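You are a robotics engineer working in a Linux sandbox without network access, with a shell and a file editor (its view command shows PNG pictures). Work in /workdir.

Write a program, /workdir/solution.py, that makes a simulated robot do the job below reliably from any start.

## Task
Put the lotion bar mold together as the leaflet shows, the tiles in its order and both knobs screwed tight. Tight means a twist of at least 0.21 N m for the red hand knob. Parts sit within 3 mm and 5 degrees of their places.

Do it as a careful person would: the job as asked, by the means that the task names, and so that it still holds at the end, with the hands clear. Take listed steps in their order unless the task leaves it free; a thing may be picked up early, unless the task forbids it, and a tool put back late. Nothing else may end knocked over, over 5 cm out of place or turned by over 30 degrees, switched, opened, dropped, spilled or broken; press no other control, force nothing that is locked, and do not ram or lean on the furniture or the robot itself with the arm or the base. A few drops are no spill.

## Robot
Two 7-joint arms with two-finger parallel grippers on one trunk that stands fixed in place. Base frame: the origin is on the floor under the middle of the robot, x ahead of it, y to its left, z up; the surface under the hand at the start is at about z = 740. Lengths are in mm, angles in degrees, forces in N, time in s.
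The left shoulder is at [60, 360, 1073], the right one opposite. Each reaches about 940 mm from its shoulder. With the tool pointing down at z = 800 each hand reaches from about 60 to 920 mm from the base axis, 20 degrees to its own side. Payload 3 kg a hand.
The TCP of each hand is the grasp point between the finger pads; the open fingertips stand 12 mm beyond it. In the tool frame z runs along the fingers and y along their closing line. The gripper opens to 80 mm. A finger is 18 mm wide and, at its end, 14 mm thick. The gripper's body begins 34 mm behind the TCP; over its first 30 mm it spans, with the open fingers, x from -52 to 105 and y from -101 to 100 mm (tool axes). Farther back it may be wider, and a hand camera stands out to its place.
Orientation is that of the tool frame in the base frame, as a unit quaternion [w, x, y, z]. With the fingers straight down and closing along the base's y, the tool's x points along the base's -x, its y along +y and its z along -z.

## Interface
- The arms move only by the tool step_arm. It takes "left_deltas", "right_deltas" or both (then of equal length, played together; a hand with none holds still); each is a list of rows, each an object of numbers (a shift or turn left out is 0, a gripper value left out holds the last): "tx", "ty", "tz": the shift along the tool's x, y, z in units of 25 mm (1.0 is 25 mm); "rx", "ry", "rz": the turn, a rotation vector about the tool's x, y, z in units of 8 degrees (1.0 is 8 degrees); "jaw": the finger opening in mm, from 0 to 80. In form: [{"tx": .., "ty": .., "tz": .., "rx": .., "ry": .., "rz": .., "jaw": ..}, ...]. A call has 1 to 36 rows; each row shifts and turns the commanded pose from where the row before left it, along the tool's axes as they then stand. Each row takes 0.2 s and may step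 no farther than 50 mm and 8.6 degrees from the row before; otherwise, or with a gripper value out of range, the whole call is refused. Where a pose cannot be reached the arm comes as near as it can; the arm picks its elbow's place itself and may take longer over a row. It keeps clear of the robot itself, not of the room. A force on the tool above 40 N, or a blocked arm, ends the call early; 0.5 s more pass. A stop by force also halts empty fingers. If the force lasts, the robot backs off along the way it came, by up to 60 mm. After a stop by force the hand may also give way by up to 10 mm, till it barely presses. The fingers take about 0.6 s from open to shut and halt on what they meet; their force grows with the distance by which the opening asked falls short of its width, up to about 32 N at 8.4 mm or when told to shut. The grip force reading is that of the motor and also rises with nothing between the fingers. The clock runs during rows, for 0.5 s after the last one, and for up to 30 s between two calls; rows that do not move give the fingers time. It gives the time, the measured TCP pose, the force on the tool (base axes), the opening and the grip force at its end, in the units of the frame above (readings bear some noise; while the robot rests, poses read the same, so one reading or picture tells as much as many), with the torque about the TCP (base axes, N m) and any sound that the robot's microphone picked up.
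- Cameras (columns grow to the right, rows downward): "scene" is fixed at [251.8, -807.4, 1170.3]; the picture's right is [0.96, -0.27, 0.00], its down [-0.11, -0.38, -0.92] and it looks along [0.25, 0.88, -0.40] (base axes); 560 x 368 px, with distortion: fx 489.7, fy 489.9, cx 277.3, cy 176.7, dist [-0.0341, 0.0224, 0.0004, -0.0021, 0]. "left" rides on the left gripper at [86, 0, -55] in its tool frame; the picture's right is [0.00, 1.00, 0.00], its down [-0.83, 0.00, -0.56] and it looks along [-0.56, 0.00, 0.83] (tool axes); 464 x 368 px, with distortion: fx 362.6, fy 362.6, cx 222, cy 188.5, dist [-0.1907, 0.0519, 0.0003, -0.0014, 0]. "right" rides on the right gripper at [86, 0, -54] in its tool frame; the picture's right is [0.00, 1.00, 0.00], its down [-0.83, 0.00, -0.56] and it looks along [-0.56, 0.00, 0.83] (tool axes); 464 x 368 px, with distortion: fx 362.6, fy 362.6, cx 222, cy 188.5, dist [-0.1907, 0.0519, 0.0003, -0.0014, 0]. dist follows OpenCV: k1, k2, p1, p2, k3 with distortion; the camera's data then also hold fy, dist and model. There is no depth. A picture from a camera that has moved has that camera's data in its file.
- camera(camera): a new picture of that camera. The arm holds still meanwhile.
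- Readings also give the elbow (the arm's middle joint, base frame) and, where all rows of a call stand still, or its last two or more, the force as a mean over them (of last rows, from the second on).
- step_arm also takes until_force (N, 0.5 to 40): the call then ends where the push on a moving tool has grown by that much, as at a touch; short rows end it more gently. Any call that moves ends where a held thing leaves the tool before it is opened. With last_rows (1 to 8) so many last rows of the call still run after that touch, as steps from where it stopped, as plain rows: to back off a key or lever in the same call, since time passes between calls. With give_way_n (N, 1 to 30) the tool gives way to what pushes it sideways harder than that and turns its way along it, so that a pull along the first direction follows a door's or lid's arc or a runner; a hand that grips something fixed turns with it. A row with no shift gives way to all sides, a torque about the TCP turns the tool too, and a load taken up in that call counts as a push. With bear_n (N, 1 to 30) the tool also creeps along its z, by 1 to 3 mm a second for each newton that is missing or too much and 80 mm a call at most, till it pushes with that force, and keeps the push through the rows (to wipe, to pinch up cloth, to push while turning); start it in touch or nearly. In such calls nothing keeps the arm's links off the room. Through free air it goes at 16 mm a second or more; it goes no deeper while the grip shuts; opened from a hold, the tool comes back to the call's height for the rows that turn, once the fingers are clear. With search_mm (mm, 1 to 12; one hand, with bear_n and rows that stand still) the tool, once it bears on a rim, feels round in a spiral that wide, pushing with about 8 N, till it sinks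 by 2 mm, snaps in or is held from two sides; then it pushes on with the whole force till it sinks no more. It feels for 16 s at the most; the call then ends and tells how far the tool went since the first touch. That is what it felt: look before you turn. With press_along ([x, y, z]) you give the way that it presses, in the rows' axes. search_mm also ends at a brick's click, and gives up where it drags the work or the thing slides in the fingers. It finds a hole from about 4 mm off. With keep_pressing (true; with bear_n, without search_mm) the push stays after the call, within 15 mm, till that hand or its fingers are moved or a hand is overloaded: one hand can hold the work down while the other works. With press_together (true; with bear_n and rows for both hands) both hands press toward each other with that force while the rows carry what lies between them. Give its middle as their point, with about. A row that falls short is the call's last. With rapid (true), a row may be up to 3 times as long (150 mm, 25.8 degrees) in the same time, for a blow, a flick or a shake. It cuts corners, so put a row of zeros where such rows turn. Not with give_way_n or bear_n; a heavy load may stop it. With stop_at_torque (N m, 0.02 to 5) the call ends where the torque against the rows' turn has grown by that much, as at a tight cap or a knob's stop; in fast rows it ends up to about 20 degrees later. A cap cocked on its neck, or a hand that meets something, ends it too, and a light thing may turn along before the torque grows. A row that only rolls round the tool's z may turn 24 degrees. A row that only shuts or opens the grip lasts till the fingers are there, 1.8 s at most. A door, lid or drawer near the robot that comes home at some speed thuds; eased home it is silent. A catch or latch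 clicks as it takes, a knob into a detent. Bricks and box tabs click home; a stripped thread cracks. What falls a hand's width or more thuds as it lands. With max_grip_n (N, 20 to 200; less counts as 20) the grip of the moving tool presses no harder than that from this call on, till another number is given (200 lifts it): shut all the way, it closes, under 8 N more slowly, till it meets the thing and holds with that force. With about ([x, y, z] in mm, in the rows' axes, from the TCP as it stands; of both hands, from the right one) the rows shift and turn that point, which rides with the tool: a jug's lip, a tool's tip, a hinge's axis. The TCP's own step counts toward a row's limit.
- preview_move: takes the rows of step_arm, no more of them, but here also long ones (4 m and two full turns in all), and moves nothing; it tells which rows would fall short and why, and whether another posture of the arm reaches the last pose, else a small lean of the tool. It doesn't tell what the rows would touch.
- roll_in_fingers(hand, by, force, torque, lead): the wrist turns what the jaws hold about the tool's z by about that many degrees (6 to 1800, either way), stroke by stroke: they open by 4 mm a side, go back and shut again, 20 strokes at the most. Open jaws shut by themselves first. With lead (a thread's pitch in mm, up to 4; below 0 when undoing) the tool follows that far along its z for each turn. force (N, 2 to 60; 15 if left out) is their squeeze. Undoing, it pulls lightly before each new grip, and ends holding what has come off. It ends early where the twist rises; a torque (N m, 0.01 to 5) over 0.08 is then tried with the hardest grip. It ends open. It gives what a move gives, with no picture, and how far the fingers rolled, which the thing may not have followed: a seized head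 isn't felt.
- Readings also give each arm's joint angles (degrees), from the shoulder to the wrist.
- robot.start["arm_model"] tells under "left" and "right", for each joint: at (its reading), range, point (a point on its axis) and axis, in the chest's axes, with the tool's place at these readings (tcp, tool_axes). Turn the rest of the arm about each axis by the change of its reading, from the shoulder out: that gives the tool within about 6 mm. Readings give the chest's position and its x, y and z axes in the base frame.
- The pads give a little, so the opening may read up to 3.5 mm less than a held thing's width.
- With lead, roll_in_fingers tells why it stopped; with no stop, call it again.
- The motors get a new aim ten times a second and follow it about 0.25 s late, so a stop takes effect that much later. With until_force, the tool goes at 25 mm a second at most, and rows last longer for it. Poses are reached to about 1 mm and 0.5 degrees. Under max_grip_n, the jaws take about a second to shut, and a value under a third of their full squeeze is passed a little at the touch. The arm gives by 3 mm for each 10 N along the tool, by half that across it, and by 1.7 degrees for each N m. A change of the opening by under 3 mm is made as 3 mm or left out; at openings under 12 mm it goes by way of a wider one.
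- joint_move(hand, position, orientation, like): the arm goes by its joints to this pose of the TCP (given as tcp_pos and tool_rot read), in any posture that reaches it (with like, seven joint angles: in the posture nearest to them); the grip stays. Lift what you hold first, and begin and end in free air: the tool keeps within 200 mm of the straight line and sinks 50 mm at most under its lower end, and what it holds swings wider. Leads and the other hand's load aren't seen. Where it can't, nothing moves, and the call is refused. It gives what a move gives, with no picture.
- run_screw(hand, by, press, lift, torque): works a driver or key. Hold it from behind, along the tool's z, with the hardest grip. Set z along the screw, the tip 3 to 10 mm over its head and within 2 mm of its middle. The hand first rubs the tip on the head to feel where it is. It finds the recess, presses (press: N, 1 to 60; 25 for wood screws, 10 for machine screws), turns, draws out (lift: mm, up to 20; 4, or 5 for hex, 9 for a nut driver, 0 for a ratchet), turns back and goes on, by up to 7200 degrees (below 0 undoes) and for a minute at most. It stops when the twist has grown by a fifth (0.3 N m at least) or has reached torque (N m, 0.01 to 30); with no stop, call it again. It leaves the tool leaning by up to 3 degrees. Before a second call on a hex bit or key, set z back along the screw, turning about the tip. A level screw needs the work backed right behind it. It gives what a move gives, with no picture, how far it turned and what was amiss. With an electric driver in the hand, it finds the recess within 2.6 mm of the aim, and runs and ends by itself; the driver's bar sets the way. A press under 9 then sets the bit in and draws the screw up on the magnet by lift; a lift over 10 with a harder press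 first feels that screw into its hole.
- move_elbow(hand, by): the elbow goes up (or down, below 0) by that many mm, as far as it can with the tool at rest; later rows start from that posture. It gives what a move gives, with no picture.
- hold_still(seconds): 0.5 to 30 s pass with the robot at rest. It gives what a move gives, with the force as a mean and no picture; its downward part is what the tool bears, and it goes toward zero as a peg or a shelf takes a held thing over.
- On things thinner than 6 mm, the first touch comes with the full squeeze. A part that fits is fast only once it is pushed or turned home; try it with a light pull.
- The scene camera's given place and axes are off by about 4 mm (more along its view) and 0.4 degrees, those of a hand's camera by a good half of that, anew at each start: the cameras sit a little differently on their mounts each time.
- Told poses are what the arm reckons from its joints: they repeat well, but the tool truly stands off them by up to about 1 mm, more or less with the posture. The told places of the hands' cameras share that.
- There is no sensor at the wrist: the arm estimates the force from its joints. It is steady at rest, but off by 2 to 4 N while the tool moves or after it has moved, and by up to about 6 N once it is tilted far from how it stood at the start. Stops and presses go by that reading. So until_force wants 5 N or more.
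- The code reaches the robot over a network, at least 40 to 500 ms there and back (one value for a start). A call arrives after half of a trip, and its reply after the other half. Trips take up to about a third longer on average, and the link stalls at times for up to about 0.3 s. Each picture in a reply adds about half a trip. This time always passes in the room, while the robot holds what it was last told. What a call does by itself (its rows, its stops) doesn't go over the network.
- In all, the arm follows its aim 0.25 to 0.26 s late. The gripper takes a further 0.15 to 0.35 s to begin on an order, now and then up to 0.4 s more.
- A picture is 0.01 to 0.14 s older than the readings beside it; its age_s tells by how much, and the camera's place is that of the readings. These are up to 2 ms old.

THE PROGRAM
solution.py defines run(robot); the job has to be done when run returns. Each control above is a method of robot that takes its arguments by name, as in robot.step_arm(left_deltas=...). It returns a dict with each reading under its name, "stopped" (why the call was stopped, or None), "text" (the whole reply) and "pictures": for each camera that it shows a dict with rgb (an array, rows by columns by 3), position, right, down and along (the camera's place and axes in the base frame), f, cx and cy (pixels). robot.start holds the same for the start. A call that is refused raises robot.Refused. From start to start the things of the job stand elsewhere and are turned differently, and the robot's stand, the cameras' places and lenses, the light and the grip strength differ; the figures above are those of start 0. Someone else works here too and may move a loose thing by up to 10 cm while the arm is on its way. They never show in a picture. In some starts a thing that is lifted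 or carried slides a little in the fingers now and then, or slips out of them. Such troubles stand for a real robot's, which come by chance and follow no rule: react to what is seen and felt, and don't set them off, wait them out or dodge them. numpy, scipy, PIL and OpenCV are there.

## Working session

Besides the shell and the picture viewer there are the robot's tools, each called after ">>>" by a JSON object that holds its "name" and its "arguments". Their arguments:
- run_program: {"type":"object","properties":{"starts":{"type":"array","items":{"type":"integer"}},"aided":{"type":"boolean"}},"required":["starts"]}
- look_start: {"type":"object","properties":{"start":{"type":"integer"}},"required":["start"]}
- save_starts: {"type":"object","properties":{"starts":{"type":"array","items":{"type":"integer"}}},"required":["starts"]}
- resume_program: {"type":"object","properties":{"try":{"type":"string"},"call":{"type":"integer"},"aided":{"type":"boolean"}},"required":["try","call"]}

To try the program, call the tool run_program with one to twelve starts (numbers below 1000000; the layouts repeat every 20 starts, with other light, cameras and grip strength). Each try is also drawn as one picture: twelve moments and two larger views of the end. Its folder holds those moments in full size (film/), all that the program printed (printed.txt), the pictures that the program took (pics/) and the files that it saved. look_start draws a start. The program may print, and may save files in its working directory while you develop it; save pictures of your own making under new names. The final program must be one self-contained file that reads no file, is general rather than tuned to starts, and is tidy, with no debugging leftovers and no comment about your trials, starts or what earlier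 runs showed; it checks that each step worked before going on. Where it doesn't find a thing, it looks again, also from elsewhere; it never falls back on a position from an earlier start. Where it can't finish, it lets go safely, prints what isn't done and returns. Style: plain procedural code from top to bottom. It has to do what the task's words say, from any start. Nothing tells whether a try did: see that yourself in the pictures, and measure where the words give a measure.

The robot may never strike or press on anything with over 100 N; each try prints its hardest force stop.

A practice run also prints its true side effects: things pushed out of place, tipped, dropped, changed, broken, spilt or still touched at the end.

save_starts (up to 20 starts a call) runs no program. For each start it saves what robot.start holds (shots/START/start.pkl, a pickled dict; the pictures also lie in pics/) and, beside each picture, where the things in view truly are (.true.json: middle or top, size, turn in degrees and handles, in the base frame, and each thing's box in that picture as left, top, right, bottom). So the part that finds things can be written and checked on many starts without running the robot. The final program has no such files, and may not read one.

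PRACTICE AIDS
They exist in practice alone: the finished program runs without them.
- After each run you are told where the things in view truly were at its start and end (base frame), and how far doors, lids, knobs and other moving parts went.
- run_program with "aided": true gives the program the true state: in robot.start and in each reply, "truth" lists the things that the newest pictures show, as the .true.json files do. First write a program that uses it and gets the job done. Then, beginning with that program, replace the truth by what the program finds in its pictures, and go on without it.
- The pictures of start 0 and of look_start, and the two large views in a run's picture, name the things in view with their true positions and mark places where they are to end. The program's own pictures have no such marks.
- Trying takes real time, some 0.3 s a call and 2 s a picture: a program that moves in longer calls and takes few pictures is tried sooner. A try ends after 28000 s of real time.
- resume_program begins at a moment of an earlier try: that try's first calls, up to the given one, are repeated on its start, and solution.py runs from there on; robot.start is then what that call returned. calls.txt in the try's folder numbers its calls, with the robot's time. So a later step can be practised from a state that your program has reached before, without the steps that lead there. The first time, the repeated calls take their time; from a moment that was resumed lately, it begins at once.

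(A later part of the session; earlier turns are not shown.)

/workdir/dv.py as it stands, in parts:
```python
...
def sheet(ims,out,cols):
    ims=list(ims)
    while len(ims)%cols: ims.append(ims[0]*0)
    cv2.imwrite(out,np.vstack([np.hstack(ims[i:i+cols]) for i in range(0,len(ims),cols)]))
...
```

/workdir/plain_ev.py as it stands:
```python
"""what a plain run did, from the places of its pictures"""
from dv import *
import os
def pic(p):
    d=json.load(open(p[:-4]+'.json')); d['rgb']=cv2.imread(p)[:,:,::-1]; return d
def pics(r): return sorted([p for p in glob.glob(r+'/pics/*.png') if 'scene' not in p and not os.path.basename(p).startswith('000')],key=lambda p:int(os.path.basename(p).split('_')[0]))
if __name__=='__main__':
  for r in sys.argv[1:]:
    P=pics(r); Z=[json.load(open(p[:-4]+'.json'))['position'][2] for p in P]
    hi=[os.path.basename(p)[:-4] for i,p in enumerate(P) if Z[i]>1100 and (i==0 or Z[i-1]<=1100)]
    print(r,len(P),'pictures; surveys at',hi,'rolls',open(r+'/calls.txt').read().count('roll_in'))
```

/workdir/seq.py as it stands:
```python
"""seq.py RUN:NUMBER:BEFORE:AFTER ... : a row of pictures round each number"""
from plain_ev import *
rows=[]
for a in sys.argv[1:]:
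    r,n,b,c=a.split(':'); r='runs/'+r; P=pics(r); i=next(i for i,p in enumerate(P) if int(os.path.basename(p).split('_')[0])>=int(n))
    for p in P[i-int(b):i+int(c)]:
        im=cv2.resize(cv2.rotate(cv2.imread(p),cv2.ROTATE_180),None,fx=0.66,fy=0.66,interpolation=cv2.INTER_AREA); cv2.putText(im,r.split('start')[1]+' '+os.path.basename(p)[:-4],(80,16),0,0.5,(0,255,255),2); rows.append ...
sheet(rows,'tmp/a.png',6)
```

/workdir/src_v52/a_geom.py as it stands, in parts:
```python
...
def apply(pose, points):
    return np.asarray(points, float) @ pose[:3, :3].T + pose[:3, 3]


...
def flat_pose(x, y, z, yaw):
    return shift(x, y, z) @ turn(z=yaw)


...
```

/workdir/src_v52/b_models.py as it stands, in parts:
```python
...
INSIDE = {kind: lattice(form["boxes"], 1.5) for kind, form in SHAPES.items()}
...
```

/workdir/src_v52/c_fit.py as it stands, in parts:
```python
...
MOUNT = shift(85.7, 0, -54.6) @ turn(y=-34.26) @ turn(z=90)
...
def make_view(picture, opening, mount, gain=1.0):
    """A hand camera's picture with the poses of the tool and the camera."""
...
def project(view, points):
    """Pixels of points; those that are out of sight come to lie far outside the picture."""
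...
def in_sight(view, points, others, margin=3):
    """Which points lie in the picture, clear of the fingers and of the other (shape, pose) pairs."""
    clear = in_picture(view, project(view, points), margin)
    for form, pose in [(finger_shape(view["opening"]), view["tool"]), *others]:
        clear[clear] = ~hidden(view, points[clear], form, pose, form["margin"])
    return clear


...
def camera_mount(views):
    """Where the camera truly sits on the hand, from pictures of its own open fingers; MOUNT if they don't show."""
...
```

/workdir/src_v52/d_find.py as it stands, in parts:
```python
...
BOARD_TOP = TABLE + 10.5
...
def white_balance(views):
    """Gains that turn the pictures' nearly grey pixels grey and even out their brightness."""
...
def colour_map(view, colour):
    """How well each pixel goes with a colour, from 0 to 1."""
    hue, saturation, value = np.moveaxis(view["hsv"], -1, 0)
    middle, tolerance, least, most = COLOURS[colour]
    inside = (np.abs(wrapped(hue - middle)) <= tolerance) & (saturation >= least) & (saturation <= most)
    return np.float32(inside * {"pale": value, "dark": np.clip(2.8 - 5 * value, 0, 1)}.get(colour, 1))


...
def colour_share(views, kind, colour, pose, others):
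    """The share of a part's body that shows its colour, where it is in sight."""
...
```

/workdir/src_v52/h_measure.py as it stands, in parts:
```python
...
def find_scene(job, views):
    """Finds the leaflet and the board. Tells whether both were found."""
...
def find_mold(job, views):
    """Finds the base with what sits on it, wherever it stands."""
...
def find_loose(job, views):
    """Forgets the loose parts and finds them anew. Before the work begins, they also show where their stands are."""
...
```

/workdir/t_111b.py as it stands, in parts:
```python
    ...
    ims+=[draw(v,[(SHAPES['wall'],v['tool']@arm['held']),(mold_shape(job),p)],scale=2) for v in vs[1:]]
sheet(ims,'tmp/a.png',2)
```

```bash
cd /workdir && cat src/h_measure.py; ls runs/052_start141/pics | grep png | head -40 | tr '\n' ' '
```

```text
# ---------------------------------------------------------------- measuring from close by

# how far over its seat a part begins to engage; a wall passes close by the tiles' ends
ENTRY = {"tile": 5, "wall": 18, "end": 38, "divider": 38, "frame": 21, "knob": 13}
# while the mold's fit is poorer than the first figure, a search of that handicap and width follows
MOLD_SEARCHES = ((1, 0, None), (1, 0, (1, 1, 3, 0, 0, 0.4)), (0.75, 0.06, (5, 5, 2, 0, 0, 1)),
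                 (0.55, 0.07, (12, 12, 0, 0, 0, 5)), (0.52, 0.1, (28, 28, 0, 0, 0, 10)))
# for a part in the hand: a handicap, how far it may have slid, the search's width, and its freedom in x, z and pitch
LOAD_SEARCHES = ((0, 0, None, (0.6, 0.6, 0.4)), (0.1, 0, (0, 0, 8, 0, 0, 0), (0.6, 6, 0.4)),
                 (0.15, 14, (0, 0, 7, 0, 0, 0), (1, 6, 1)), (0.18, 4, (2, 0, 12, 0, 12, 0), (1.5, 6, 8)))


def new_thing(kind, pose, colour=None):
    """Only parts have a colour. trouble is a cost that grows for each hand as it fails with the part."""
    return {"kind": kind, "pose": pose, "colour": colour, "seat": None, "inspected": False,
            "trouble": {"left": 0.0, "right": 0.5}}


def seated(job):
    return [thing for thing in job["things"] if thing["seat"] is not None]


def loose(job, kind, colour):
    return [thing for thing in job["things"]
            if (thing["kind"], thing["colour"]) == (kind, colour) and thing["seat"] is None]


def mold_shape(job, but=None):
    """The shape of the base with all that sits on it."""
    return joined([(SHAPES[thing["kind"]], thing["seat"]) for thing in seated(job) if thing is not but])


def standing(pose):
    """The pose, set flat on the board."""
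    return flat_pose(*pose[:2, 3], BOARD_TOP, heading(pose))


def move_mold(job, pose):
    """Notes where the mold stands, flat on the board."""
    for thing in seated(job):
        thing["pose"] = standing(pose) @ thing["seat"]


def viewpoints(job, arm, target, distance):
    """Two tool poses from which the camera sees the target from different sides."""
    others, points, poses = obstacles(job["things"]), hand_points(OPEN)[::3], []
    for yaw, tilt in itertools.product(range(0, 360, 15), (0, 15)):
        tool = tool_pose(0, 0, 0, yaw, tilt)
        camera = tool @ MOUNT
        tool[:3, 3] = target - distance * camera[:3, 2] - camera[:3, 3]
        eye = {"camera": tool @ MOUNT}
        blocked = any(hidden(eye, target[None] + (0, 0, 12), form, pose, 0)[0] and length(pose[:3, 3] - target) > 25
                      for form, pose in others)
        if room(apply(tool, points), others) > 20:
            poses.append((effort(arm["hand"], tool) + tilt / 15 + 3 * blocked, yaw, tool))
    pairs = [(a[0] + b[0], a[2], b[2]) for a, b in itertools.combinations(poses, 2) if abs(wrapped(a[1] - b[1])) >= 75]
    return min(pairs, key=lambda pair: pair[0], default=(np.inf,))


def look_around(job, target, distance):
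    """Pictures of the target from two sides, by the empty hand that gets there best."""
    ways = [(viewpoints(job, arm, target, distance), arm) for arm in job["arms"] if arm["load"] is None]
    (cost, *poses), arm = min(ways, key=lambda pair: pair[0][0] + (pair[1]["pose"][2, 3] > HIGH + 40))
    views = []
    for pose in sorted(poses, key=lambda pose: length(difference(pose, arm["pose"])[3:])) if cost < np.inf else ():
        travel(job, arm, pose, jaw=OPEN)
        views.append(look(arm))
    return views


def mold_in_view(job, views, but=None, slack=0.01):
    """The base's pose as these pictures show it, or None. Its edges repeat, so a near fit goes before a far one."""
    form, others = mold_shape(job, but), obstacles(job["things"], *(thing for thing in seated(job) if thing is not but))
    pose, score, freedom = None, 0.0, (4, 4, 1, 0.2, 0.2, 2)
    for enough, handicap, search in MOLD_SEARCHES:
        if views and score < enough:
            found, share = fit(views, form, job["base"]["pose"], others, search, freedom, slack=slack)
            if handicap > 0.06:
                found, share = fit(views, form, found, others, (5, 5, 0, 0, 0, 2), freedom, slack=slack)
            pose, score = max((pose, score), (found, share - handicap), key=lambda result: result[1])
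    if score < 0.36:
        return None
    move_mold(job, pose)
    return pose


def measure_mold(job):
    """Measures the base and what sits on it from close by. Tells whether it was there."""
    views = look_around(job, apply(job["base"]["pose"], (0, 0, BASE_TOP)), 260)
    return mold_in_view(job, views, slack=SLACK) is not None


def blob(view, colour, point, reach):
    """The patch of a colour that lies nearest to a point, or None if there is none within reach."""
    mask = cv2.morphologyEx(np.uint8(colour_map(view, colour) > 0), cv2.MORPH_CLOSE, np.ones((3, 3)))
    mask = cv2.morphologyEx(mask, cv2.MORPH_OPEN, np.ones((3, 3)))
    _, labels, stats, centres = cv2.connectedComponentsWithStats(mask)
    scale = view["focal"][0] / length(point - view["camera"][:3, 3])
    distances = np.linalg.norm(centres - project(view, point[None]), axis=1) / scale
    distances[(stats[:, cv2.CC_STAT_AREA] < 150 * scale ** 2) | (np.arange(len(stats)) == 0)] = np.inf
    return labels == distances.argmin() if distances.min() < reach else None


def overlap(views, masks, kind, pose):
    """How well the part's outline at this pose covers the patches: the shared area over the joint area."""
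    shares = []
    for view, mask in zip(views, masks):
        corners = cv2.convexHull(np.int32(16 * project(view, apply(pose, SHAPES[kind]["points"]))))
        drawn = cv2.fillConvexPoly(np.zeros(mask.shape, np.uint8), corners, 1, shift=4) > 0
        shares.append(np.count_nonzero(drawn & mask) / np.count_nonzero(drawn | mask))
    return np.mean(shares)


def sees_underside(view, pose, steepness):
    """Tells whether the camera sees a part's underside, the sine of its angle to it being over steepness."""
    sight = apply(inverse(pose), view["camera"][:3, 3])
    return sight[2] < -steepness * length(sight)


def hole_shows(views, pose):
    """Above 0 where a knob's dark hole shows as it should at this pose, below 0 where it is missing."""
    rings, votes = np.array([apply(pose, circle(0, 0, 0, radius, 16)[0][:, :3]) for radius in (2.2, 6.7)]), []
    for view in views:
        hole, boss = sample(view["smooth"][..., 0], project(view, rings)).mean(1)
        votes.append(np.clip(5 * (0.85 - hole / boss), -1, 1) * sees_underside(view, pose, 0.4))
    return np.mean(votes)


def recess_shows(views, pose):
    """Above 0 where a tile's recess shows as it should at this pose, below 0 where it is missing."""
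    views = [view for view in views if sees_underside(view, pose, 0.25)]
    return fit(views, SHAPES["recess"], pose, (), None, 6 * [0.3], slack=SLACK)[1] - 0.55 if views else 0.0


def lying_pose(views, kind, colour, near, others):
    """The pose of a tile or knob near a point, whichever way up it lies, or None."""
    masks = [blob(view, colour, near, 45) for view in views]
    if any(mask is None for mask in masks):
        return None
    matrix, pull = 0.001 * np.eye(3), 0.001 * near
    for view, mask in zip(views, masks):
        eye = view["camera"][:3, 3]
        ray = on_level(view, np.argwhere(mask).mean(0)[::-1], TABLE)[0] - eye
        across = np.eye(3) - np.outer(ray, ray) / (ray @ ray)
        matrix, pull = matrix + across, pull + across @ eye
    middle = np.linalg.solve(matrix, pull)
    results = []
    for rest in LIES[kind]:
        guesses = [shift(*middle) @ turn(z=yaw) @ rest @ inverse(shift(*MIDDLE[kind])) for yaw in range(0, 360, 10)]
        guess = max(guesses, key=lambda pose: overlap(views, masks, kind, pose))
        pose, share = fit(views, SHAPES[kind], guess, others, (2, 2, 2, 0, 0, 6), (4, 4, 4, 10, 10, 10), slack=SLACK)
        hole = hole_shows(views, pose) if kind == "knob" else 0
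        results.append((share + 2 * overlap(views, masks, kind, pose) + 0.3 * hole, pose))
    score, pose = max(results, key=lambda result: result[0])
    if lean(pose) < (4 if kind == "tile" else 9):
        pose = flat_pose(*pose[:3, 3], heading(pose))
    if kind == "tile":
        pose = max((pose, rolled(kind, pose, 180)), key=lambda turned: recess_shows(views, turned))
    return pose if score > 1.9 else None


def laid_flat(views, kind, pose, others):
    """A plate's pose, made level if its middle is so low that it must lie flat on the board or the table."""
    x, y, z = apply(pose, MIDDLE[kind])
    for level in np.array([BOARD_TOP, TABLE]) + PLATES[kind][1] / 2:
        if abs(pose[2, 1]) > 0.98 and abs(z - level) < 3:
            middle = flat_pose(x, y, level, heading(pose)) @ turn(x=90 * np.sign(pose[2, 1]))
            guess = middle @ inverse(shift(*MIDDLE[kind]))
            return fit(views, SHAPES[kind], guess, others, (3, 0, 4, 0, 1, 0), (4, 0.3, 4, 0.2, 3, 0.2), slack=SLACK)[0]
    return pose


def resting_pose(views, things, kind, colour, guess):
    """The pose of a larger part near guess, whichever way it stands, lies or leans, or None."""
    pose, share = best_fits(views, kind, colour, [guess], obstacles(things), (4, 4, 4, 4, 0, 0))[0]
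    if share < 0.75 or lean(pose) > 4:
        pose, share = fallen_pose(views, things, kind, colour, guess)
    if kind in PLATES:
        pose = laid_flat(views, kind, pose, obstacles(things))
    if kind == "frame" and lean(pose) > 90:
        pose = rolled(kind, pose, 180)
    if lean(pose) < 3:
        pose = flat_pose(*pose[:3, 3], heading(pose))
    return pose if share > 0.55 else None


def inspect(job, part):
    """Looks closely at how a part lies. Tells whether it was there."""
    kind, rest = part["kind"], [thing for thing in job["things"] if thing is not part]
    near = apply(part["pose"], MIDDLE[kind])
    views = look_around(job, near, 260 if kind in ("wall", "frame") else 200)
    if not views:
        return False
    if kind in LIES:
        pose = lying_pose(views, kind, part["colour"], near, obstacles(rest))
    else:
        pose = resting_pose(views, rest, kind, part["colour"], part["pose"])
    if pose is not None:
        part["pose"], part["inspected"] = pose, True
    return pose is not None


def remeasure(job, views, part, reach):
    """Corrects a resting part's pose, as far as it is free to lie otherwise. Tells whether it was there."""
    others, tilt = obstacles(job["things"], part), 2 if abs(wrapped(lean(part["pose"]), 90)) > 2 else 0.15
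    rise = 3.5 if tilt > 1 or part["kind"] in LIES else 0.8
    level = turn(*rotation_vector(inverse(part["pose"]))) @ turn(z=heading(part["pose"]))
    pose, share = fit(views, SHAPES[part["kind"]], part["pose"], others, search=(reach, reach, rise, 0, 0, reach / 2),
                      freedom=(reach, reach, rise, tilt, tilt, reach), pivot=level, slack=SLACK)
    there = (share > (0.3 if part["kind"] == "knob" else 0.5)
             and colour_share(views, part["kind"], part["colour"], pose, others) > 0.6)
    if there:
        part["pose"] = pose
    return there


def measure_load(arm, views):
    """Corrects the held part's pose in the hand: as gripped, slid, or slid and turned. Tells whether it is there."""
    part, pads, results = arm["load"], inverse(arm["held"]) @ shift(z=5), []
    in_hand = [dict(view, tool=np.eye(4), camera=arm["mount"]) for view in views]
    down = -views[-1]["tool"][2, :3] * (1, 0, 1)
    for handicap, slid, search, (x, z, pitch) in LOAD_SEARCHES:
        pose, share = fit(in_hand, SHAPES[part["kind"]], shift(*slid * down) @ arm["held"], (), search,
                          (x, 0.25, z, 0.15, pitch, 0.15), pads)
        results.append((share * colour_share(in_hand, part["kind"], part["colour"], pose, ()) - handicap, pose))
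    score, pose = max(results, key=lambda result: result[0])
    if score > 0.2:
        part["pose"], arm["held"] = views[-1]["tool"] @ pose, pose
    return score > 0.2


def misfit(job, views, part, seat):
    """The pose of a part that is in or over its seat, in the seat's frame, or None."""
    part["pose"] = job["base"]["pose"] @ seat
    mold = mold_in_view(job, views, part)
    if mold is None:
        return None
    form, others, half = SHAPES[part["kind"]], obstacles(job["things"], part), ENTRY[part["kind"]] / 2
    if part["kind"] == "knob":
        freedom = (2, 2, 3, 2, 2, 8)
        pose, _ = max((fit(views, form, mold @ seat @ flat_pose(0, 0, 5, yaw), others, (3, 3, 6, 0, 0, 0), freedom)
                       for yaw in range(-24, 25, 12)), key=lambda result: result[1])
        part["pose"], share = fit(views, form, pose, others, (0.5, 0.5, 0.5, 0, 0, 8), freedom)
    else:
        freedom = (2, 2, 3, 2, 2, 2)
        home, share = fit(views, form, mold @ seat, others, None, freedom)
        stuck = fit(views, form, mold @ seat @ shift(z=half), others, (3, 3, half + 2, 0, 4, 0), freedom)
        part["pose"], share = max((home, share + 0.05), stuck, key=lambda result: result[1])
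    return inverse(mold @ seat) @ part["pose"] if share > 0.45 else None


# ---------------------------------------------------------------- surveying the table

STOCK = {("frame", "dark"): 1, ("wall", "pale"): 2, ("end", "teal"): 2, ("divider", "pale"): 4, ("knob", "red"): 2,
         **{("tile", colour): 1 for colour in TILE_COLOURS}}
# x, y, z and tilt of the tool for pictures that together cover the arms' reach
LOOKOUTS = {"left": ((430, 290, 1110, 28), (530, 420, 1110, 28), (530, 160, 1110, 28),
                     (560, 130, 1060, 5), (560, 380, 1060, 5)),
            "right": ((430, -110, 1110, 28), (530, -240, 1110, 28), (530, 20, 1110, 28),
                      (560, 50, 1060, 5), (560, -200, 1060, 5))}


def missing(job, kind, colour):
    """How many parts of a kind are nowhere to be seen."""
    return STOCK[kind, colour] - sum((thing["kind"], thing["colour"]) == (kind, colour) for thing in job["things"])


def overview(job):
    """Pictures of the whole table from both hands; each round takes them from other places."""
    views, angle = [], 2.4 * job["rounds"]
    aside = shift(50 * np.sin(angle), 50 * np.cos(angle) - 50, 0)
    for arm in job["arms"]:
        own = []
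        for x, y, z, tilt in LOOKOUTS[arm["hand"]]:
            travel(job, arm, aside @ tool_pose(x, y, z, 25 * np.sin(angle), tilt), jaw=OPEN)
            own.append(look(arm))
        if arm["mount"] is MOUNT:
            arm["mount"], arm["gain"] = camera_mount(own), white_balance(own)
        views += [make_view(view["picture"], view["opening"], arm["mount"], arm["gain"]) for view in own]
    job["rounds"] += 1
    return views


def stripe_in_front(views, pose):
    """The base's pose, turned so that its red stripe lies at its -y."""
    def redness(turned):
        points = apply(turned, [(x, -46, BASE_TOP) for x in range(-90, 91, 5)])
        return sum((sample(colour_map(view, "red"), project(view, points)[None])[0] * in_sight(view, points, ())).sum()
                   for view in views)
    return max((pose, pose @ turn(z=180)), key=redness)


def find_scene(job, views):
    """Finds the leaflet and the board. Tells whether both were found."""
    leaflet, order = read_leaflet(views)
    board = find_board(views)
    if leaflet is not None and board is not None:
        job["order"], job["board"] = order, new_thing("board", board)
        job["things"] = [new_thing("leaflet", leaflet), job["board"]]
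    return job["board"] is not None


def find_mold(job, views):
    """Finds the base with what sits on it, wherever it stands."""
    others = obstacles([thing for thing in job["things"] if thing["kind"] == "leaflet"])
    if any(thing["kind"] == "frame" for thing in seated(job)):
        places = rectangles(overhead(views, "dark", BOARD_TOP + MOLD_TOP + FRAME_THICK, others), (296, 78), WINDOW, 4)
    else:
        wood = overhead(views, "wood", BOARD_TOP + BASE_TOP, others)
        places = rectangles(wood, (300, 100), WINDOW if len(seated(job)) > 3 else (0, 0), 4)
    form, found = mold_shape(job) if job["base"] else SHAPES["base"], []
    for score, x, y, yaw in places:
        guess = stripe_in_front(views, flat_pose(x, y, BOARD_TOP, yaw))
        pose, share = fit(views, form, guess, others, search=(6, 6, 6, 0, 0, 0), freedom=(5, 5, 5, 0.3, 0.3, 3))
        if share > 0.4:
            found.append((score * share, stripe_in_front(views, standing(pose))))
    if found and job["base"] is None:
        job["base"] = dict(new_thing("base", np.eye(4)), seat=np.eye(4))
        job["things"].append(job["base"])
    if found:
        move_mold(job, max(found, key=lambda pair: pair[0])[1])


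def find_loose(job, views):
    """Forgets the loose parts and finds them anew. Before the work begins, they also show where their stands are."""
    job["things"] = [thing for thing in job["things"] if thing["colour"] is None or thing["seat"] is not None]
    for kind, colour in STOCK:
        count = missing(job, kind, colour)
        others = obstacles([thing for thing in job["things"] if thing["kind"] in ("leaflet", "base", "wall")
                            or thing["seat"] is not None])
        poses = find_parts(views, kind, colour, count, others) if count else []
        for pose in poses:
            if kind not in LIES and abs(pose[2, 3] - BOARD_TOP - RESTS[kind][0]) < 6:
                pose = shift(z=RESTS[kind][0]) @ standing(pose)
            stands = [length(difference(pose, thing["pose"])[:3]) for thing in job["things"]
                      if thing["kind"] == kind + " stand"]
            if kind not in LIES and len(seated(job)) == 1 and len(stands) < count and min(stands, default=99) > 25:
                job["things"].append(new_thing(kind + " stand", pose))
                stands.append(0)
            job["things"].append(dict(new_thing(kind, pose, colour), inspected=min(stands, default=99) < 4))


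def find_fallen(job, views, kind, colour):
    """Looks closely at the places where a part may lie or lean. Tells whether it was at one of them."""
    for pose in fallen_poses(views, job["things"], kind, colour):
        part = new_thing(kind, pose, colour)
        job["things"].append(part)
        if inspect(job, part):
            return True
        job["things"].pop()
    return False


def survey(job):
    """Looks over the whole table, and finds the mold and the loose parts anew. Tells whether the mold was found."""
    views = overview(job)
    if job["board"] is None and not find_scene(job, views):
        return False
    find_mold(job, views)
    if job["base"] is None:
        return False
    there = measure_mold(job)
    find_loose(job, views)
    for kind, colour in STOCK:
        while missing(job, kind, colour):
            if not find_fallen(job, views, kind, colour):
                break
    return there


000_left.png 000_right.png 000_scene.png 006_left.png 009_left.png 013_left.png 016_left.png 020_left.png 026_right.png 029_right.png 033_right.png 037_right.png 040_right.png 046_left.png 049_left.png 052_left.png 054_left.png 057_left.png 059_left.png 064_left.png 068_left.png 071_left.png 075_left.png 078_left.png 084_right.png 088_right.png 091_right.png 095_right.png 098_right.png 1001_right.png 1004_right.png 1009_left.png 1011_left.png 1013_left.png 1015_left.png 1017_left.png 1019_left.png 1021_left.png 1023_left.png 1026_left.png 
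```

```bash
cd /workdir && cat > t_141.py <<'E'
from plain_ev import *
def survey_of(r,first):
    P=pics(r); i=next(i for i,p in enumerate(P) if int(os.path.basename(p).split('_')[0])>=first); out=[]
    for h in (0,5):
        cal=[make_view(pic(p),80,MOUNT) for p in P[h:h+5]]; m,g=camera_mount(cal),white_balance(cal)
        out+=[dict(make_view(pic(p),80,m,g),name=os.path.basename(p)) for p in P[i+h:i+h+5]]
    return out
if __name__=='__main__':
    r='runs/052_start141'; V=survey_of(r,0)
    job={"things":[],"board":None,"base":None,"order":None}
    print(find_scene(job,V)); find_mold(job,V); print(job['base']['pose'][:3,3]); find_loose(job,V)
    for t in job['things']: print(t['colour'],t['kind'],t['pose'][:3,3])
    ims=[]
    for v in (V[7],V[8],V[9]):
        ims+=[cv2.rotate(v['rgb'].astype(np.uint8)[:,:,::-1],cv2.ROTATE_180)]
    for v in (V[7],V[8],V[9]):
        ims+=[cv2.rotate(np.uint8(255*colour_map(v,'teal'))[...,None].repeat(3,2),cv2.ROTATE_180)]
    sheet(ims,'tmp/a.png',3)
    for v in V:
        for x in (556,771):
            pose=flat_pose(x,-105,BOARD_TOP,0); pts=apply(pose,INSIDE['end'][::7]); ok=in_sight(v,pts,())
            if ok.sum()>10:
                px=np.int32(project(v,pts[ok])); h=v['hsv'][px[:,1],px[:,0]]
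                print(v['name'],x,np.percentile(h,[15,50,85],axis=0).T.round(2).tolist(),round(colour_share([v],'end','teal',pose,()),2))
E
python t_141.py
```

```text
True
[660.19 139.35 750.5 ]
None leaflet [853.15 141.15 739.56]
None board [703.   81.  750.5]
None base [660.19 139.35 750.5 ]
red knob [585.21 350.32 747.06]
red knob [475.71 339.13 744.66]
yellow tile [649.86 350.18 750.61]
orange tile [731.1  483.25 747.16]
pink tile [636.93 533.51 744.1 ]
purple tile [529.49 526.19 743.37]
green tile [761.82 359.4  749.43]
013_left.png 556 [[31.94, 210.6, 213.37], [0.12, 0.3, 0.34], [0.5, 0.69, 0.83]] 0.12
016_left.png 556 [[30.78, 207.77, 215.02], [0.05, 0.25, 0.31], [0.35, 0.57, 0.66]] 0.12
016_left.png 771 [[30.67, 188.97, 215.07], [0.1, 0.42, 0.59], [0.33, 0.39, 0.7]] 0.47
026_right.png 556 [[202.4, 210.65, 215.65], [0.12, 0.52, 0.63], [0.2, 0.31, 0.64]] 0.02
029_right.png 556 [[200.93, 215.1, 216.21], [0.11, 0.53, 0.55], [0.42, 0.63, 0.91]] 0.0
029_right.png 771 [[47.17, 214.4, 215.75], [0.1, 0.34, 0.46], [0.31, 0.42, 0.67]] 0.03
033_right.png 556 [[203.15, 215.35, 216.18], [0.15, 0.52, 0.54], [0.39, 0.62, 0.82]] 0.0
033_right.png 771 [[51.49, 214.09, 215.91], [0.04, 0.35, 0.45], [0.24, 0.38, 0.46]] 0.02
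037_right.png 556 [[197.69, 215.21, 216.07], [0.11, 0.53, 0.55], [0.43, 0.69, 0.96]] 0.0
037_right.png 771 [[179.72, 204.45, 214.91], [0.11, 0.4, 0.74], [0.34, 0.44, 0.92]] 0.04
040_right.png 556 [[200.43, 215.23, 215.91], [0.08, 0.52, 0.54], [0.32, 0.55, 0.85]] 0.0
040_right.png 771 [[73.8, 206.75, 214.63], [0.11, 0.39, 0.74], [0.32, 0.48, 0.94]] 0.05
```

View /workdir/tmp/a.png

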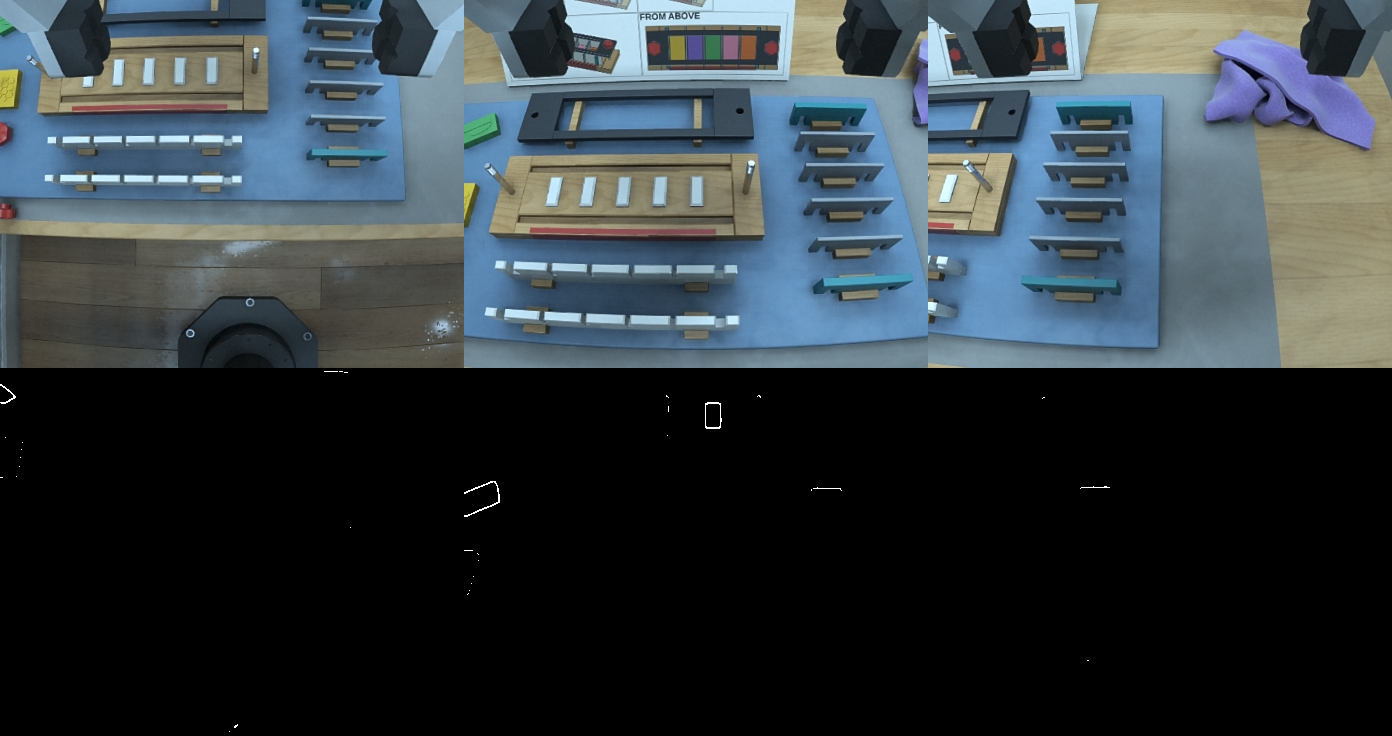

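```bash
cd /workdir && cat src/c_fit.py
```

```text
# ---------------------------------------------------------------- pictures and edge fitting

# a hand camera's pose in the tool frame, and how far its told place is likely to be off
MOUNT = shift(85.7, 0, -54.6) @ turn(y=-34.26) @ turn(z=90)
SLACK = 0.8


def make_view(picture, opening, mount, gain=1.0):
    """A hand camera's picture with the poses of the tool and the camera."""
    told = np.eye(4)
    told[:3, :3] = Rotation.from_matrix(np.c_[picture["right"], picture["down"], picture["along"]]).as_matrix()
    told[:3, 3] = picture["position"]
    tool = told @ inverse(MOUNT)
    rgb = np.asarray(picture["rgb"], np.float32)
    smooth = cv2.GaussianBlur(rgb, (0, 0), 0.7)
    hsv = cv2.cvtColor(smooth * np.float32(gain) / 255, cv2.COLOR_RGB2HSV)
    return {"picture": picture, "rgb": rgb, "smooth": smooth, "hsv": hsv, "tool": tool, "camera": tool @ mount,
            "opening": opening, "focal": np.array([picture["f"], picture["fy"]]),
            "centre": np.array([picture["cx"], picture["cy"]]), "dist": np.array(picture["dist"], float)}


def project(view, points):
    """Pixels of points; those that are out of sight come to lie far outside the picture."""
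    local = apply(inverse(view["camera"]), points)
    depth = np.maximum(local[..., 2], 1e-3)
    x, y = np.clip(local[..., 0] / depth, -1.5, 1.5), np.clip(local[..., 1] / depth, -1.5, 1.5)
    k1, k2, p1, p2, k3 = view["dist"]
    r2 = x * x + y * y
    radial = 1 + r2 * (k1 + r2 * (k2 + r2 * k3))
    bent = np.stack([x * radial + 2 * p1 * x * y + p2 * (r2 + 2 * x * x),
                     y * radial + p1 * (r2 + 2 * y * y) + 2 * p2 * x * y], -1)
    bent[local[..., 2] < 5] = 9
    return bent * view["focal"] + view["centre"]


def on_level(view, pixels, z):
    """Where the sight lines of pixels meet the level z."""
    matrix = np.array([[view["focal"][0], 0, view["centre"][0]], [0, view["focal"][1], view["centre"][1]], [0, 0, 1]])
    plain = cv2.undistortPoints(np.asarray(pixels, float).reshape(-1, 1, 2), matrix, view["dist"]).reshape(-1, 2)
    rays = np.c_[plain, np.ones(len(plain))] @ view["camera"][:3, :3].T
    eye = view["camera"][:3, 3]
    return eye + rays * ((z - eye[2]) / rays[:, 2:])


def in_picture(view, pixels, margin):
    height, width = view["rgb"].shape[:2]
    return ((pixels >= margin) & (pixels <= [width - 1 - margin, height - 1 - margin])).all(-1)


def sample(image, pixels):
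    """The image's values at an array of rows by columns of pixels."""
    pixels = pixels.astype(np.float32)
    return cv2.remap(image, pixels[..., 0], pixels[..., 1], cv2.INTER_LINEAR, borderMode=cv2.BORDER_REPLICATE)


def hidden(view, points, form, pose, grow):
    """Which points the shape at this pose hides from the camera."""
    back = inverse(pose)
    start = apply(back, points)
    way = apply(back, view["camera"][:3, 3]) - start
    way[np.abs(way) < 1e-9] = 1e-9
    covered = np.zeros(len(start), bool)
    for box in form["boxes"]:
        a, b = (box[:, 0] - grow - start) / way, (box[:, 1] + grow - start) / way
        enter, leave = np.minimum(a, b).max(1), np.maximum(a, b).min(1)
        covered |= (enter < leave) & (leave > 0) & (enter < 1)
    return covered


def in_sight(view, points, others, margin=3):
    """Which points lie in the picture, clear of the fingers and of the other (shape, pose) pairs."""
    clear = in_picture(view, project(view, points), margin)
    for form, pose in [(finger_shape(view["opening"]), view["tool"]), *others]:
        clear[clear] = ~hidden(view, points[clear], form, pose, form["margin"])
    return clear


def edge_probes(view, form, pose, others, reach):
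    """Points of edges in sight but not end-on, how the pixel across the edge moves with them, and the contrast."""
    points = apply(pose, form["points"])
    keep = in_sight(view, points, others, 4)
    keep[keep] = ~hidden(view, points[keep], form, pose, -0.05)
    sight = apply(inverse(pose), view["camera"][:3, 3]) - form["points"]
    keep &= ((form["facing"] * sight).sum(1) >= 0) & ((form["also"] * sight).sum(1) >= 0)
    points, along = points[keep], form["along"][keep] @ pose[:3, :3].T
    pixels = project(view, points)
    slope = np.stack([(project(view, points + 0.1 * axis) - pixels) / 0.1 for axis in np.eye(3)], -1)
    tangent = np.einsum("nij,nj->ni", slope, along)
    size = np.linalg.norm(tangent, axis=1)
    keep = size > 0.25 * np.linalg.norm(slope[:, 0], axis=1)
    points, pixels, slope, tangent = points[keep], pixels[keep], slope[keep], tangent[keep] / size[keep, None]
    normal = tangent[:, ::-1] * [1, -1]
    offsets = np.arange(-reach - 0.5, reach + 0.6, 0.5)
    probes = {"points": points, "slope": np.einsum("ni,nij->nj", normal, slope), "offsets": offsets[1:-1],
              "contrast": np.zeros((len(points), len(offsets) - 2))}
    if len(points):
        across = pixels[:, None] + offsets[:, None] * normal[:, None]
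        colours = sum(sample(view["smooth"], across + t * tangent[:, None]) for t in (-1.2, 0, 1.2)) / 3
        change = colours[:, 2:] - colours[:, :-2]
        grey = change.mean(-1)
        tint = np.linalg.norm(change - grey[..., None], axis=-1)
        probes["contrast"] = np.hypot(grey, 1.5 * tint) / (colours[:, 1:-1].mean(-1) + 40)
    return probes


def nearest_edges(probes, spread):
    """For each probe the offset in pixels of the edge that it sees best, and a weight."""
    contrast, offsets = probes["contrast"], probes["offsets"]
    middle = contrast[:, 1:-1]
    peak = (middle >= contrast[:, :-2]) & (middle > contrast[:, 2:]) & (middle > 0.015)
    score = peak * np.sqrt(middle) * np.exp(-0.5 * (offsets[1:-1] / spread) ** 2)
    best, rows = score.argmax(1), np.arange(len(contrast))
    before, at, after = contrast[rows, best], contrast[rows, best + 1], contrast[rows, best + 2]
    fine = np.clip(0.5 * (before - after) / np.minimum(before - 2 * at + after, -1e-9), -1, 1)
    return offsets[best + 1] + 0.5 * fine, peak[rows, best] * at ** 2 / (at ** 2 + 0.04 ** 2)


def pose_slopes(probes, frame):
    """Pixels across each edge for a mm of shift along, and a degree of turn about, the frame's axes."""
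    turning = np.radians(np.cross(probes["points"] - frame[:3, 3], probes["slope"]))
    return np.c_[probes["slope"] @ frame[:3, :3], turning @ frame[:3, :3]]


def best_step(views, form, pose, frame, others, search):
    """The step, of those up to search along the frame's axes, that lays most edges on edges."""
    slopes = np.abs(np.vstack([pose_slopes(edge_probes(view, form, pose, others, 1), frame) for view in views]))
    if len(slopes) < 10:
        return np.zeros(6)
    sway = np.percentile(slopes, 95, axis=0) * search
    counts = np.ceil(sway / 1.5)
    while np.prod(2 * counts + 1) > 12000:
        counts[counts.argmax()] -= 1
    steps = np.array(list(itertools.product(*[np.linspace(-s, s, 2 * int(n) + 1) * (n > 0)
                                               for s, n in zip(search, counts)])))
    coarseness = max(1.0, (sway / np.maximum(counts, 1)).max())
    reach = int(min(60, (slopes @ search).max())) + 2
    score = np.zeros(len(steps))
    for view in views:
        probes = edge_probes(view, form, pose, others, reach)
        value = ndimage.gaussian_filter1d(probes["contrast"] / (probes["contrast"] + 0.08), coarseness, axis=1)
        for row, slope in zip(value, pose_slopes(probes, frame)):
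            score += np.interp(steps @ slope, probes["offsets"], row)
    return steps[score.argmax()]


def stepped(pose, step):
    return pose @ shift(*step[:3]) @ turn(*step[3:])


def fit(views, form, guess, others, search, freedom, pivot=np.eye(4), slack=0.01):
    """The pose near guess at which the shape's edges lie on the pictures' edges, and the share that do.

    search and freedom are three shifts and three turns along the axes of pivot, a pose on the
    shape: how far to look, and how far the pose is likely to be from the guess. slack is how far
    each camera is likely to be from its told place; the pose is the one that the last view shows.
    """
    frame, back, drifts = guess @ pivot, inverse(pivot), np.zeros((len(views), 3))
    stiffness = 1 / np.r_[freedom, [slack] * drifts.size] ** 2
    if search is not None:
        frame = stepped(frame, best_step(views, form, guess, frame, others, np.array(search, float)))
    for spread in (3.0, 2.2, 1.6, 1.2, 1.0, 1.0):
        local = inverse(guess @ pivot) @ frame
        matrix, pull = np.diag(stiffness), -stiffness * np.r_[local[:3, 3], rotation_vector(local), drifts.ravel()]
        hits = []
        for view, drift, own in zip(views, drifts, np.eye(len(views))):
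            probes = edge_probes(view, form, shift(*drift) @ frame @ back, others, int(2 * spread) + 1)
            offset, weight = nearest_edges(probes, spread)
            hits += list((np.abs(offset) < 1.0) & (weight > 0.3))
            weight = 0.1 * weight / (1 + (2 * offset / spread) ** 2) ** 2
            slopes = np.c_[pose_slopes(probes, shift(*drift) @ frame), np.kron(own, probes["slope"])]
            matrix = matrix + slopes.T @ (slopes * weight[:, None])
            pull = pull + slopes.T @ (weight * offset)
        if len(hits) < 12:
            return guess, 0.0
        step = np.linalg.solve(matrix, pull)
        frame, drifts = stepped(frame, step[:6]), drifts + step[6:].reshape(-1, 3)
    return shift(*drifts[-1]) @ frame @ back, float(np.mean(hits))


def camera_mount(views):
    """Where the camera truly sits on the hand, from pictures of its own open fingers; MOUNT if they don't show."""
    alone = [dict(view, tool=shift(z=-1000), camera=MOUNT) for view in views]
    seen, share = fit(alone, finger_marks(views[0]["opening"]), np.eye(4), (), search=(8, 8, 8, 0, 0, 0),
                      freedom=(9, 9, 9, 0.33, 0.33, 0.33))
    return inverse(seen) @ MOUNT if share > 0.5 else MOUNT
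```

```bash
cd /workdir && cat > t_wb.py <<'E'
from plain_ev import *
from multiprocessing import Pool
def load(r):
    P=pics(r)[:10]
    if len(P)<10 or [os.path.basename(p).split('_')[1][0] for p in P]!=list('lllllrrrrr'): return []
    V=[make_view(pic(p),80,MOUNT) for p in P]
    if V[0]['camera'][2,3]<1100 or V[7]['camera'][2,3]<1100: return []
    return [(r,'l',V[:5]),(r,'r',V[5:])]
def one(r):
    out=[]
    for r,h,V in load(r):
        g=white_balance(V)
        out.append((r,h,g/g.mean(),g.mean(),[np.uint8(v['smooth'][::2,::2].round().clip(0,255)) for v in V]))
    return out
if __name__=='__main__':
    runs=sorted(glob.glob('runs/04[2-9]_*')+glob.glob('runs/05*_*')+glob.glob('runs/03[01]_*')+glob.glob('runs/02[3-9]_*'))
    with Pool(4) as p: R=[x for y in p.map(one,runs) for x in y]
    seen=set(); R=[x for x in R if (x[0].split('start')[1],x[1]) not in seen and not seen.add((x[0].split('start')[1],x[1]))]
    pickle.dump(R,open('tmp/wb.pkl','wb')); print(len(R))
    for x in sorted(R,key=lambda x:x[2][2]/x[2][0])[:6]+sorted(R,key=lambda x:x[2][2]/x[2][0])[-8:]+[x for x in R if '052_start14' in x[0] and x[0][-1] in '17']: print(x[0],x[1],x[2].round(3),round(x[3],2))
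E
python t_wb.py; nproc
```

```text
164
runs/042_start97 l [1.1  0.99 0.91] 0.96
runs/042_start102 r [1.09 0.99 0.93] 1.1
runs/042_start101 l [1.08 0.99 0.93] 1.23
runs/046_start107 l [1.07 1.01 0.92] 0.93
runs/046_start107 r [1.07 1.   0.93] 1.19
runs/048_start128 r [1.06 1.01 0.93] 0.9
runs/048_start137 l [0.97 0.98 1.05] 1.08
runs/046_start113 r [0.96 1.   1.04] 0.84
runs/042_start95 l [0.96 1.01 1.04] 0.95
runs/047_start116 l [0.95 1.01 1.04] 1.14
runs/049_start1045 r [0.96 0.99 1.05] 0.95
runs/043_start1029 l [0.96 0.98 1.06] 1.06
runs/043_start1027 l [0.95 0.99 1.07] 1.32
runs/052_start141 r [0.94 0.96 1.09] 1.17
runs/052_start141 l [1.04 0.98 0.97] 1.29
runs/052_start141 r [0.94 0.96 1.09] 1.17
runs/052_start147 l [1.03 1.   0.98] 1.11
runs/052_start147 r [1.05 0.98 0.97] 1.28
2
```

```bash
cd /workdir && cat > t_wb2.py <<'E'
from dv import *
R=pickle.load(open('tmp/wb.pkl','rb'))
def px(x): return np.vstack([im[::2,::2].reshape(-1,3) for im in x[4]]).astype(float)
def board(p):
    p=p[(p.min(1)>30)&(p.max(1)<245)]; c=np.log(p[:,[0,2]]/p[:,[1]])
    c=c[(c[:,1]-c[:,0]>0.28)&(c[:,0]<-0.1)&(c[:,1]>0.05)]
    m=np.percentile(c,[30,70],axis=0); m=np.array([m[0,0],m[1,1]])
    for w in (0.15,0.1,0.07,0.05,0.05,0.04): m=np.median(c[np.linalg.norm(c-m,axis=1)<w],axis=0)
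    return m
def A(p):
    p=p[(p.min(1)>60)&(p.max(1)<245)]; g=np.ones(3)
    for limit in (0.2,0.12,0.08):
        b=p*g; grey=p[np.ptp(b,axis=1)<limit*b.max(1)]
        if len(grey)>100: g=np.median(grey.mean(1,keepdims=True)/grey,axis=0)
    return g
def B(q,limits=(0.2,0.12,0.08)):
    def f(p):
        p=p[(p.max(1)<245)]; p=p[p.min(1)>np.percentile(p.min(1),q)]; g=np.ones(3)
        for limit in limits:
            b=p*g; grey=p[np.ptp(b,axis=1)<limit*b.max(1)]
            if len(grey)>100: g=np.median(grey.mean(1,keepdims=True)/grey,axis=0)
        return g
    return f
def C(top,q):
    def f(p):
        p=p[(p.max(1)<250)]; low=p.min(1); w=p[low>np.percentile(low,top)]; g=np.median(w.mean(1,keepdims=True)/w,axis=0)
        p=p[low>np.percentile(low,q)]
        for limit in (0.12,0.08):
            b=p*g; grey=p[np.ptp(b,axis=1)<limit*b.max(1)]
            if len(grey)>100: g=np.median(grey.mean(1,keepdims=True)/grey,axis=0)
        return g
    return f
if __name__=='__main__':
    P=[px(x) for x in R]; Bd=np.array([board(p) for p in P]); GA=None
    for name,f in [('A',A),('B40',B(40)),('B50',B(50)),('B60',B(60)),('B70',B(70)),('B80',B(80)),('B90',B(90)),('B70w',B(70,(0.26,0.18,0.12,0.08))),('C97/50',C(97,50)),('C97/70',C(97,70))]:
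        G=np.array([f(p) for p in P]); L=np.log(G[:,[0,2]]/G[:,[1]]); c=Bd+L; d=c-np.median(c,0); e=d[:,1]-d[:,0]
        GA=L if GA is None else GA
        o=np.argsort(-np.abs(e))[:5]
        print(name,np.median(c,0).round(3).tolist(),'sd',d.std(0).round(3).tolist(),'vsA',np.median(L-GA,0).round(3).tolist(),[(R[i][0].split('start')[1]+R[i][1],round(e[i],2)) for i in o])
E
python t_wb2.py
```

```text
A [-0.194, 0.18] sd [0.018, 0.018] vsA [0.0, 0.0] [('141r', np.float64(0.43)), ('1027l', np.float64(0.04)), ('132l', np.float64(-0.03)), ('104l', np.float64(-0.03)), ('108r', np.float64(-0.03))]
B40 [-0.194, 0.181] sd [0.018, 0.022] vsA [-0.0, 0.0] [('141r', np.float64(0.48)), ('1027l', np.float64(0.04)), ('132l', np.float64(-0.03)), ('104l', np.float64(-0.03)), ('145l', np.float64(-0.03))]
B50 [-0.194, 0.181] sd [0.018, 0.024] vsA [-0.0, 0.001] [('141r', np.float64(0.52)), ('1027l', np.float64(0.04)), ('132l', np.float64(-0.03)), ('104l', np.float64(-0.03)), ('145l', np.float64(-0.03))]
B60 [-0.194, 0.181] sd [0.019, 0.024] vsA [-0.0, 0.001] [('141r', np.float64(0.52)), ('1027l', np.float64(0.04)), ('132l', np.float64(-0.03)), ('104l', np.float64(-0.03)), ('145l', np.float64(-0.03))]
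B70 [-0.194, 0.181] sd [0.019, 0.024] vsA [-0.0, 0.001] [('141r', np.float64(0.52)), ('1027l', np.float64(0.04)), ('132l', np.float64(-0.03)), ('104l', np.float64(-0.03)), ('145l', np.float64(-0.03))]
B80 [-0.194, 0.182] sd [0.018, 0.024] vsA [-0.001, 0.002] [('141r', np.float64(0.51)), ('1027l', np.float64(0.04)), ('104l', np.float64(-0.03)), ('132l', np.float64(-0.03)), ('145l', np.float64(-0.03))]
B90 [-0.195, 0.184] sd [0.019, 0.024] vsA [-0.001, 0.003] [('141r', np.float64(0.51)), ('1027l', np.float64(0.04)), ('104l', np.float64(-0.03)), ('132l', np.float64(-0.03)), ('145l', np.float64(-0.03))]
B70w [-0.194, 0.181] sd [0.019, 0.024] vsA [-0.0, 0.001] [('141r', np.float64(0.52)), ('1027l', np.float64(0.04)), ('132l', np.float64(-0.03)), ('104l', np.float64(-0.03)), ('145l', np.float64(-0.03))]
C97/50 [-0.194, 0.181] sd [0.007, 0.005] vsA [-0.0, 0.001] [('1027l', np.float64(0.04)), ('132l', np.float64(-0.03)), ('104l', np.float64(-0.03)), ('145l', np.float64(-0.03)), ('111l', np.float64(-0.02))]
C97/70 [-0.194, 0.182] sd [0.007, 0.006] vsA [-0.0, 0.001] [('1027l', np.float64(0.04)), ('132l', np.float64(-0.03)), ('104l', np.float64(-0.03)), ('145l', np.float64(-0.03)), ('100l', np.float64(-0.02))]
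```

```bash
cd /workdir && cat > t_wb3.py <<'E'
from t_wb2 import *
def D(top,limits):
    def f(p):
        p=p[(p.min(1)>60)&(p.max(1)<245)]
        grey=p[p.min(1)>=np.percentile(p.min(1),top)]
        for limit in limits:
            g=np.median(grey.mean(1,keepdims=True)/grey,axis=0)
            b=p*g; grey=p[np.ptp(b,axis=1)<limit*b.max(1)]
        return np.median(grey.mean(1,keepdims=True)/grey,axis=0)
    return f
def E(top,limits):
    def f(p):
        p=p[(p.min(1)>60)&(p.max(1)<245)]
        g=1/np.percentile(p,top,axis=0)
        for limit in limits:
            b=p*g; grey=p[np.ptp(b,axis=1)<limit*b.max(1)]
            g=np.median(grey.mean(1,keepdims=True)/grey,axis=0)
        return g
    return f
P=[px(x)[::2] for x in R]; Bd=np.array([board(p) for p in P])
rng=np.random.default_rng(0)
for name,f in [('A',A),('D97',D(97,(0.12,0.08))),('D95',D(95,(0.12,0.08))),('D99',D(99,(0.12,0.08))),('D97w',D(97,(0.16,0.12,0.08))),('E98',E(98,(0.12,0.08))),('E95',E(95,(0.12,0.08)))]:
    out=[]
    for cast in ((1,1,1),(0.92,1,1.08),(0.85,1,1.15),(1.08,1,0.92),(1.15,1,0.85),(1,1.08,1),(1.25,1.25,1.25),(1.1,1.25,1.4),(0.7,0.7,0.7)):
        G=np.array([f(np.minimum(p*cast,255))*cast for p in P]); c=Bd+np.log(G[:,[0,2]]/G[:,[1]]); d=np.linalg.norm(c-(-0.194,0.18),axis=1)
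        out.append(f'{(d>0.07).sum()}/{d.max():.2f}')
    print(name,*out)
E
python t_wb3.py
```

```text
A 1/0.30 38/0.38 151/0.43 22/0.26 142/0.27 1/0.29 1/0.31 119/0.42 1/0.36
D97 0/0.03 14/0.36 83/0.39 1/0.25 32/0.27 0/0.03 1/0.33 119/0.39 0/0.03
D95 0/0.03 20/0.36 92/0.39 4/0.26 49/0.27 0/0.03 1/0.29 121/0.40 0/0.03
D99 0/0.03 10/0.36 77/0.39 1/0.26 25/0.27 0/0.03 1/0.32 122/0.39 1/0.08
D97w 0/0.03 10/0.40 81/0.42 1/0.25 32/0.27 0/0.03 1/0.34 116/0.43 0/0.03
E98 3/0.09 23/0.19 60/0.29 0/0.07 1/0.08 7/0.09 17/0.18 155/0.32 0/0.07
E95 12/0.10 42/0.12 68/0.22 13/0.10 8/0.14 27/0.10 17/0.14 149/0.32 2/0.08
```

```bash
cd /workdir && python seq.py 052_start147:266:9:3 052_start147:399:9:3 052_start147:511:9:3 && python plain_ev.py runs/052_*
```

```text
runs/052_start140 144 pictures; surveys at ['006_left'] rolls 10
runs/052_start141 382 pictures; surveys at ['006_left', '064_left', '126_left', '358_left', '417_left', '472_left', '526_left', '589_left', '643_left', '688_left', '741_left', '794_left', '856_left', '909_left', '974_left', '1032_left', '1085_left', '1142_left'] rolls 0
runs/052_start142 163 pictures; surveys at ['006_left', '428_left'] rolls 10
runs/052_start143 161 pictures; surveys at ['006_left'] rolls 10
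runs/052_start144 144 pictures; surveys at ['006_left'] rolls 10
runs/052_start145 149 pictures; surveys at ['006_left'] rolls 12
runs/052_start146 150 pictures; surveys at ['006_left'] rolls 10
runs/052_start147 240 pictures; surveys at ['006_left', '266_left', '399_left', '511_left', '557_left', '616_left', '662_left', '722_left'] rolls 10
runs/052_start148 145 pictures; surveys at ['006_left'] rolls 10
runs/052_start149 164 pictures; surveys at ['006_left', '196_left'] rolls 10
runs/052_start150 149 pictures; surveys at ['006_left'] rolls 10
runs/052_start151 144 pictures; surveys at ['006_left'] rolls 10
```

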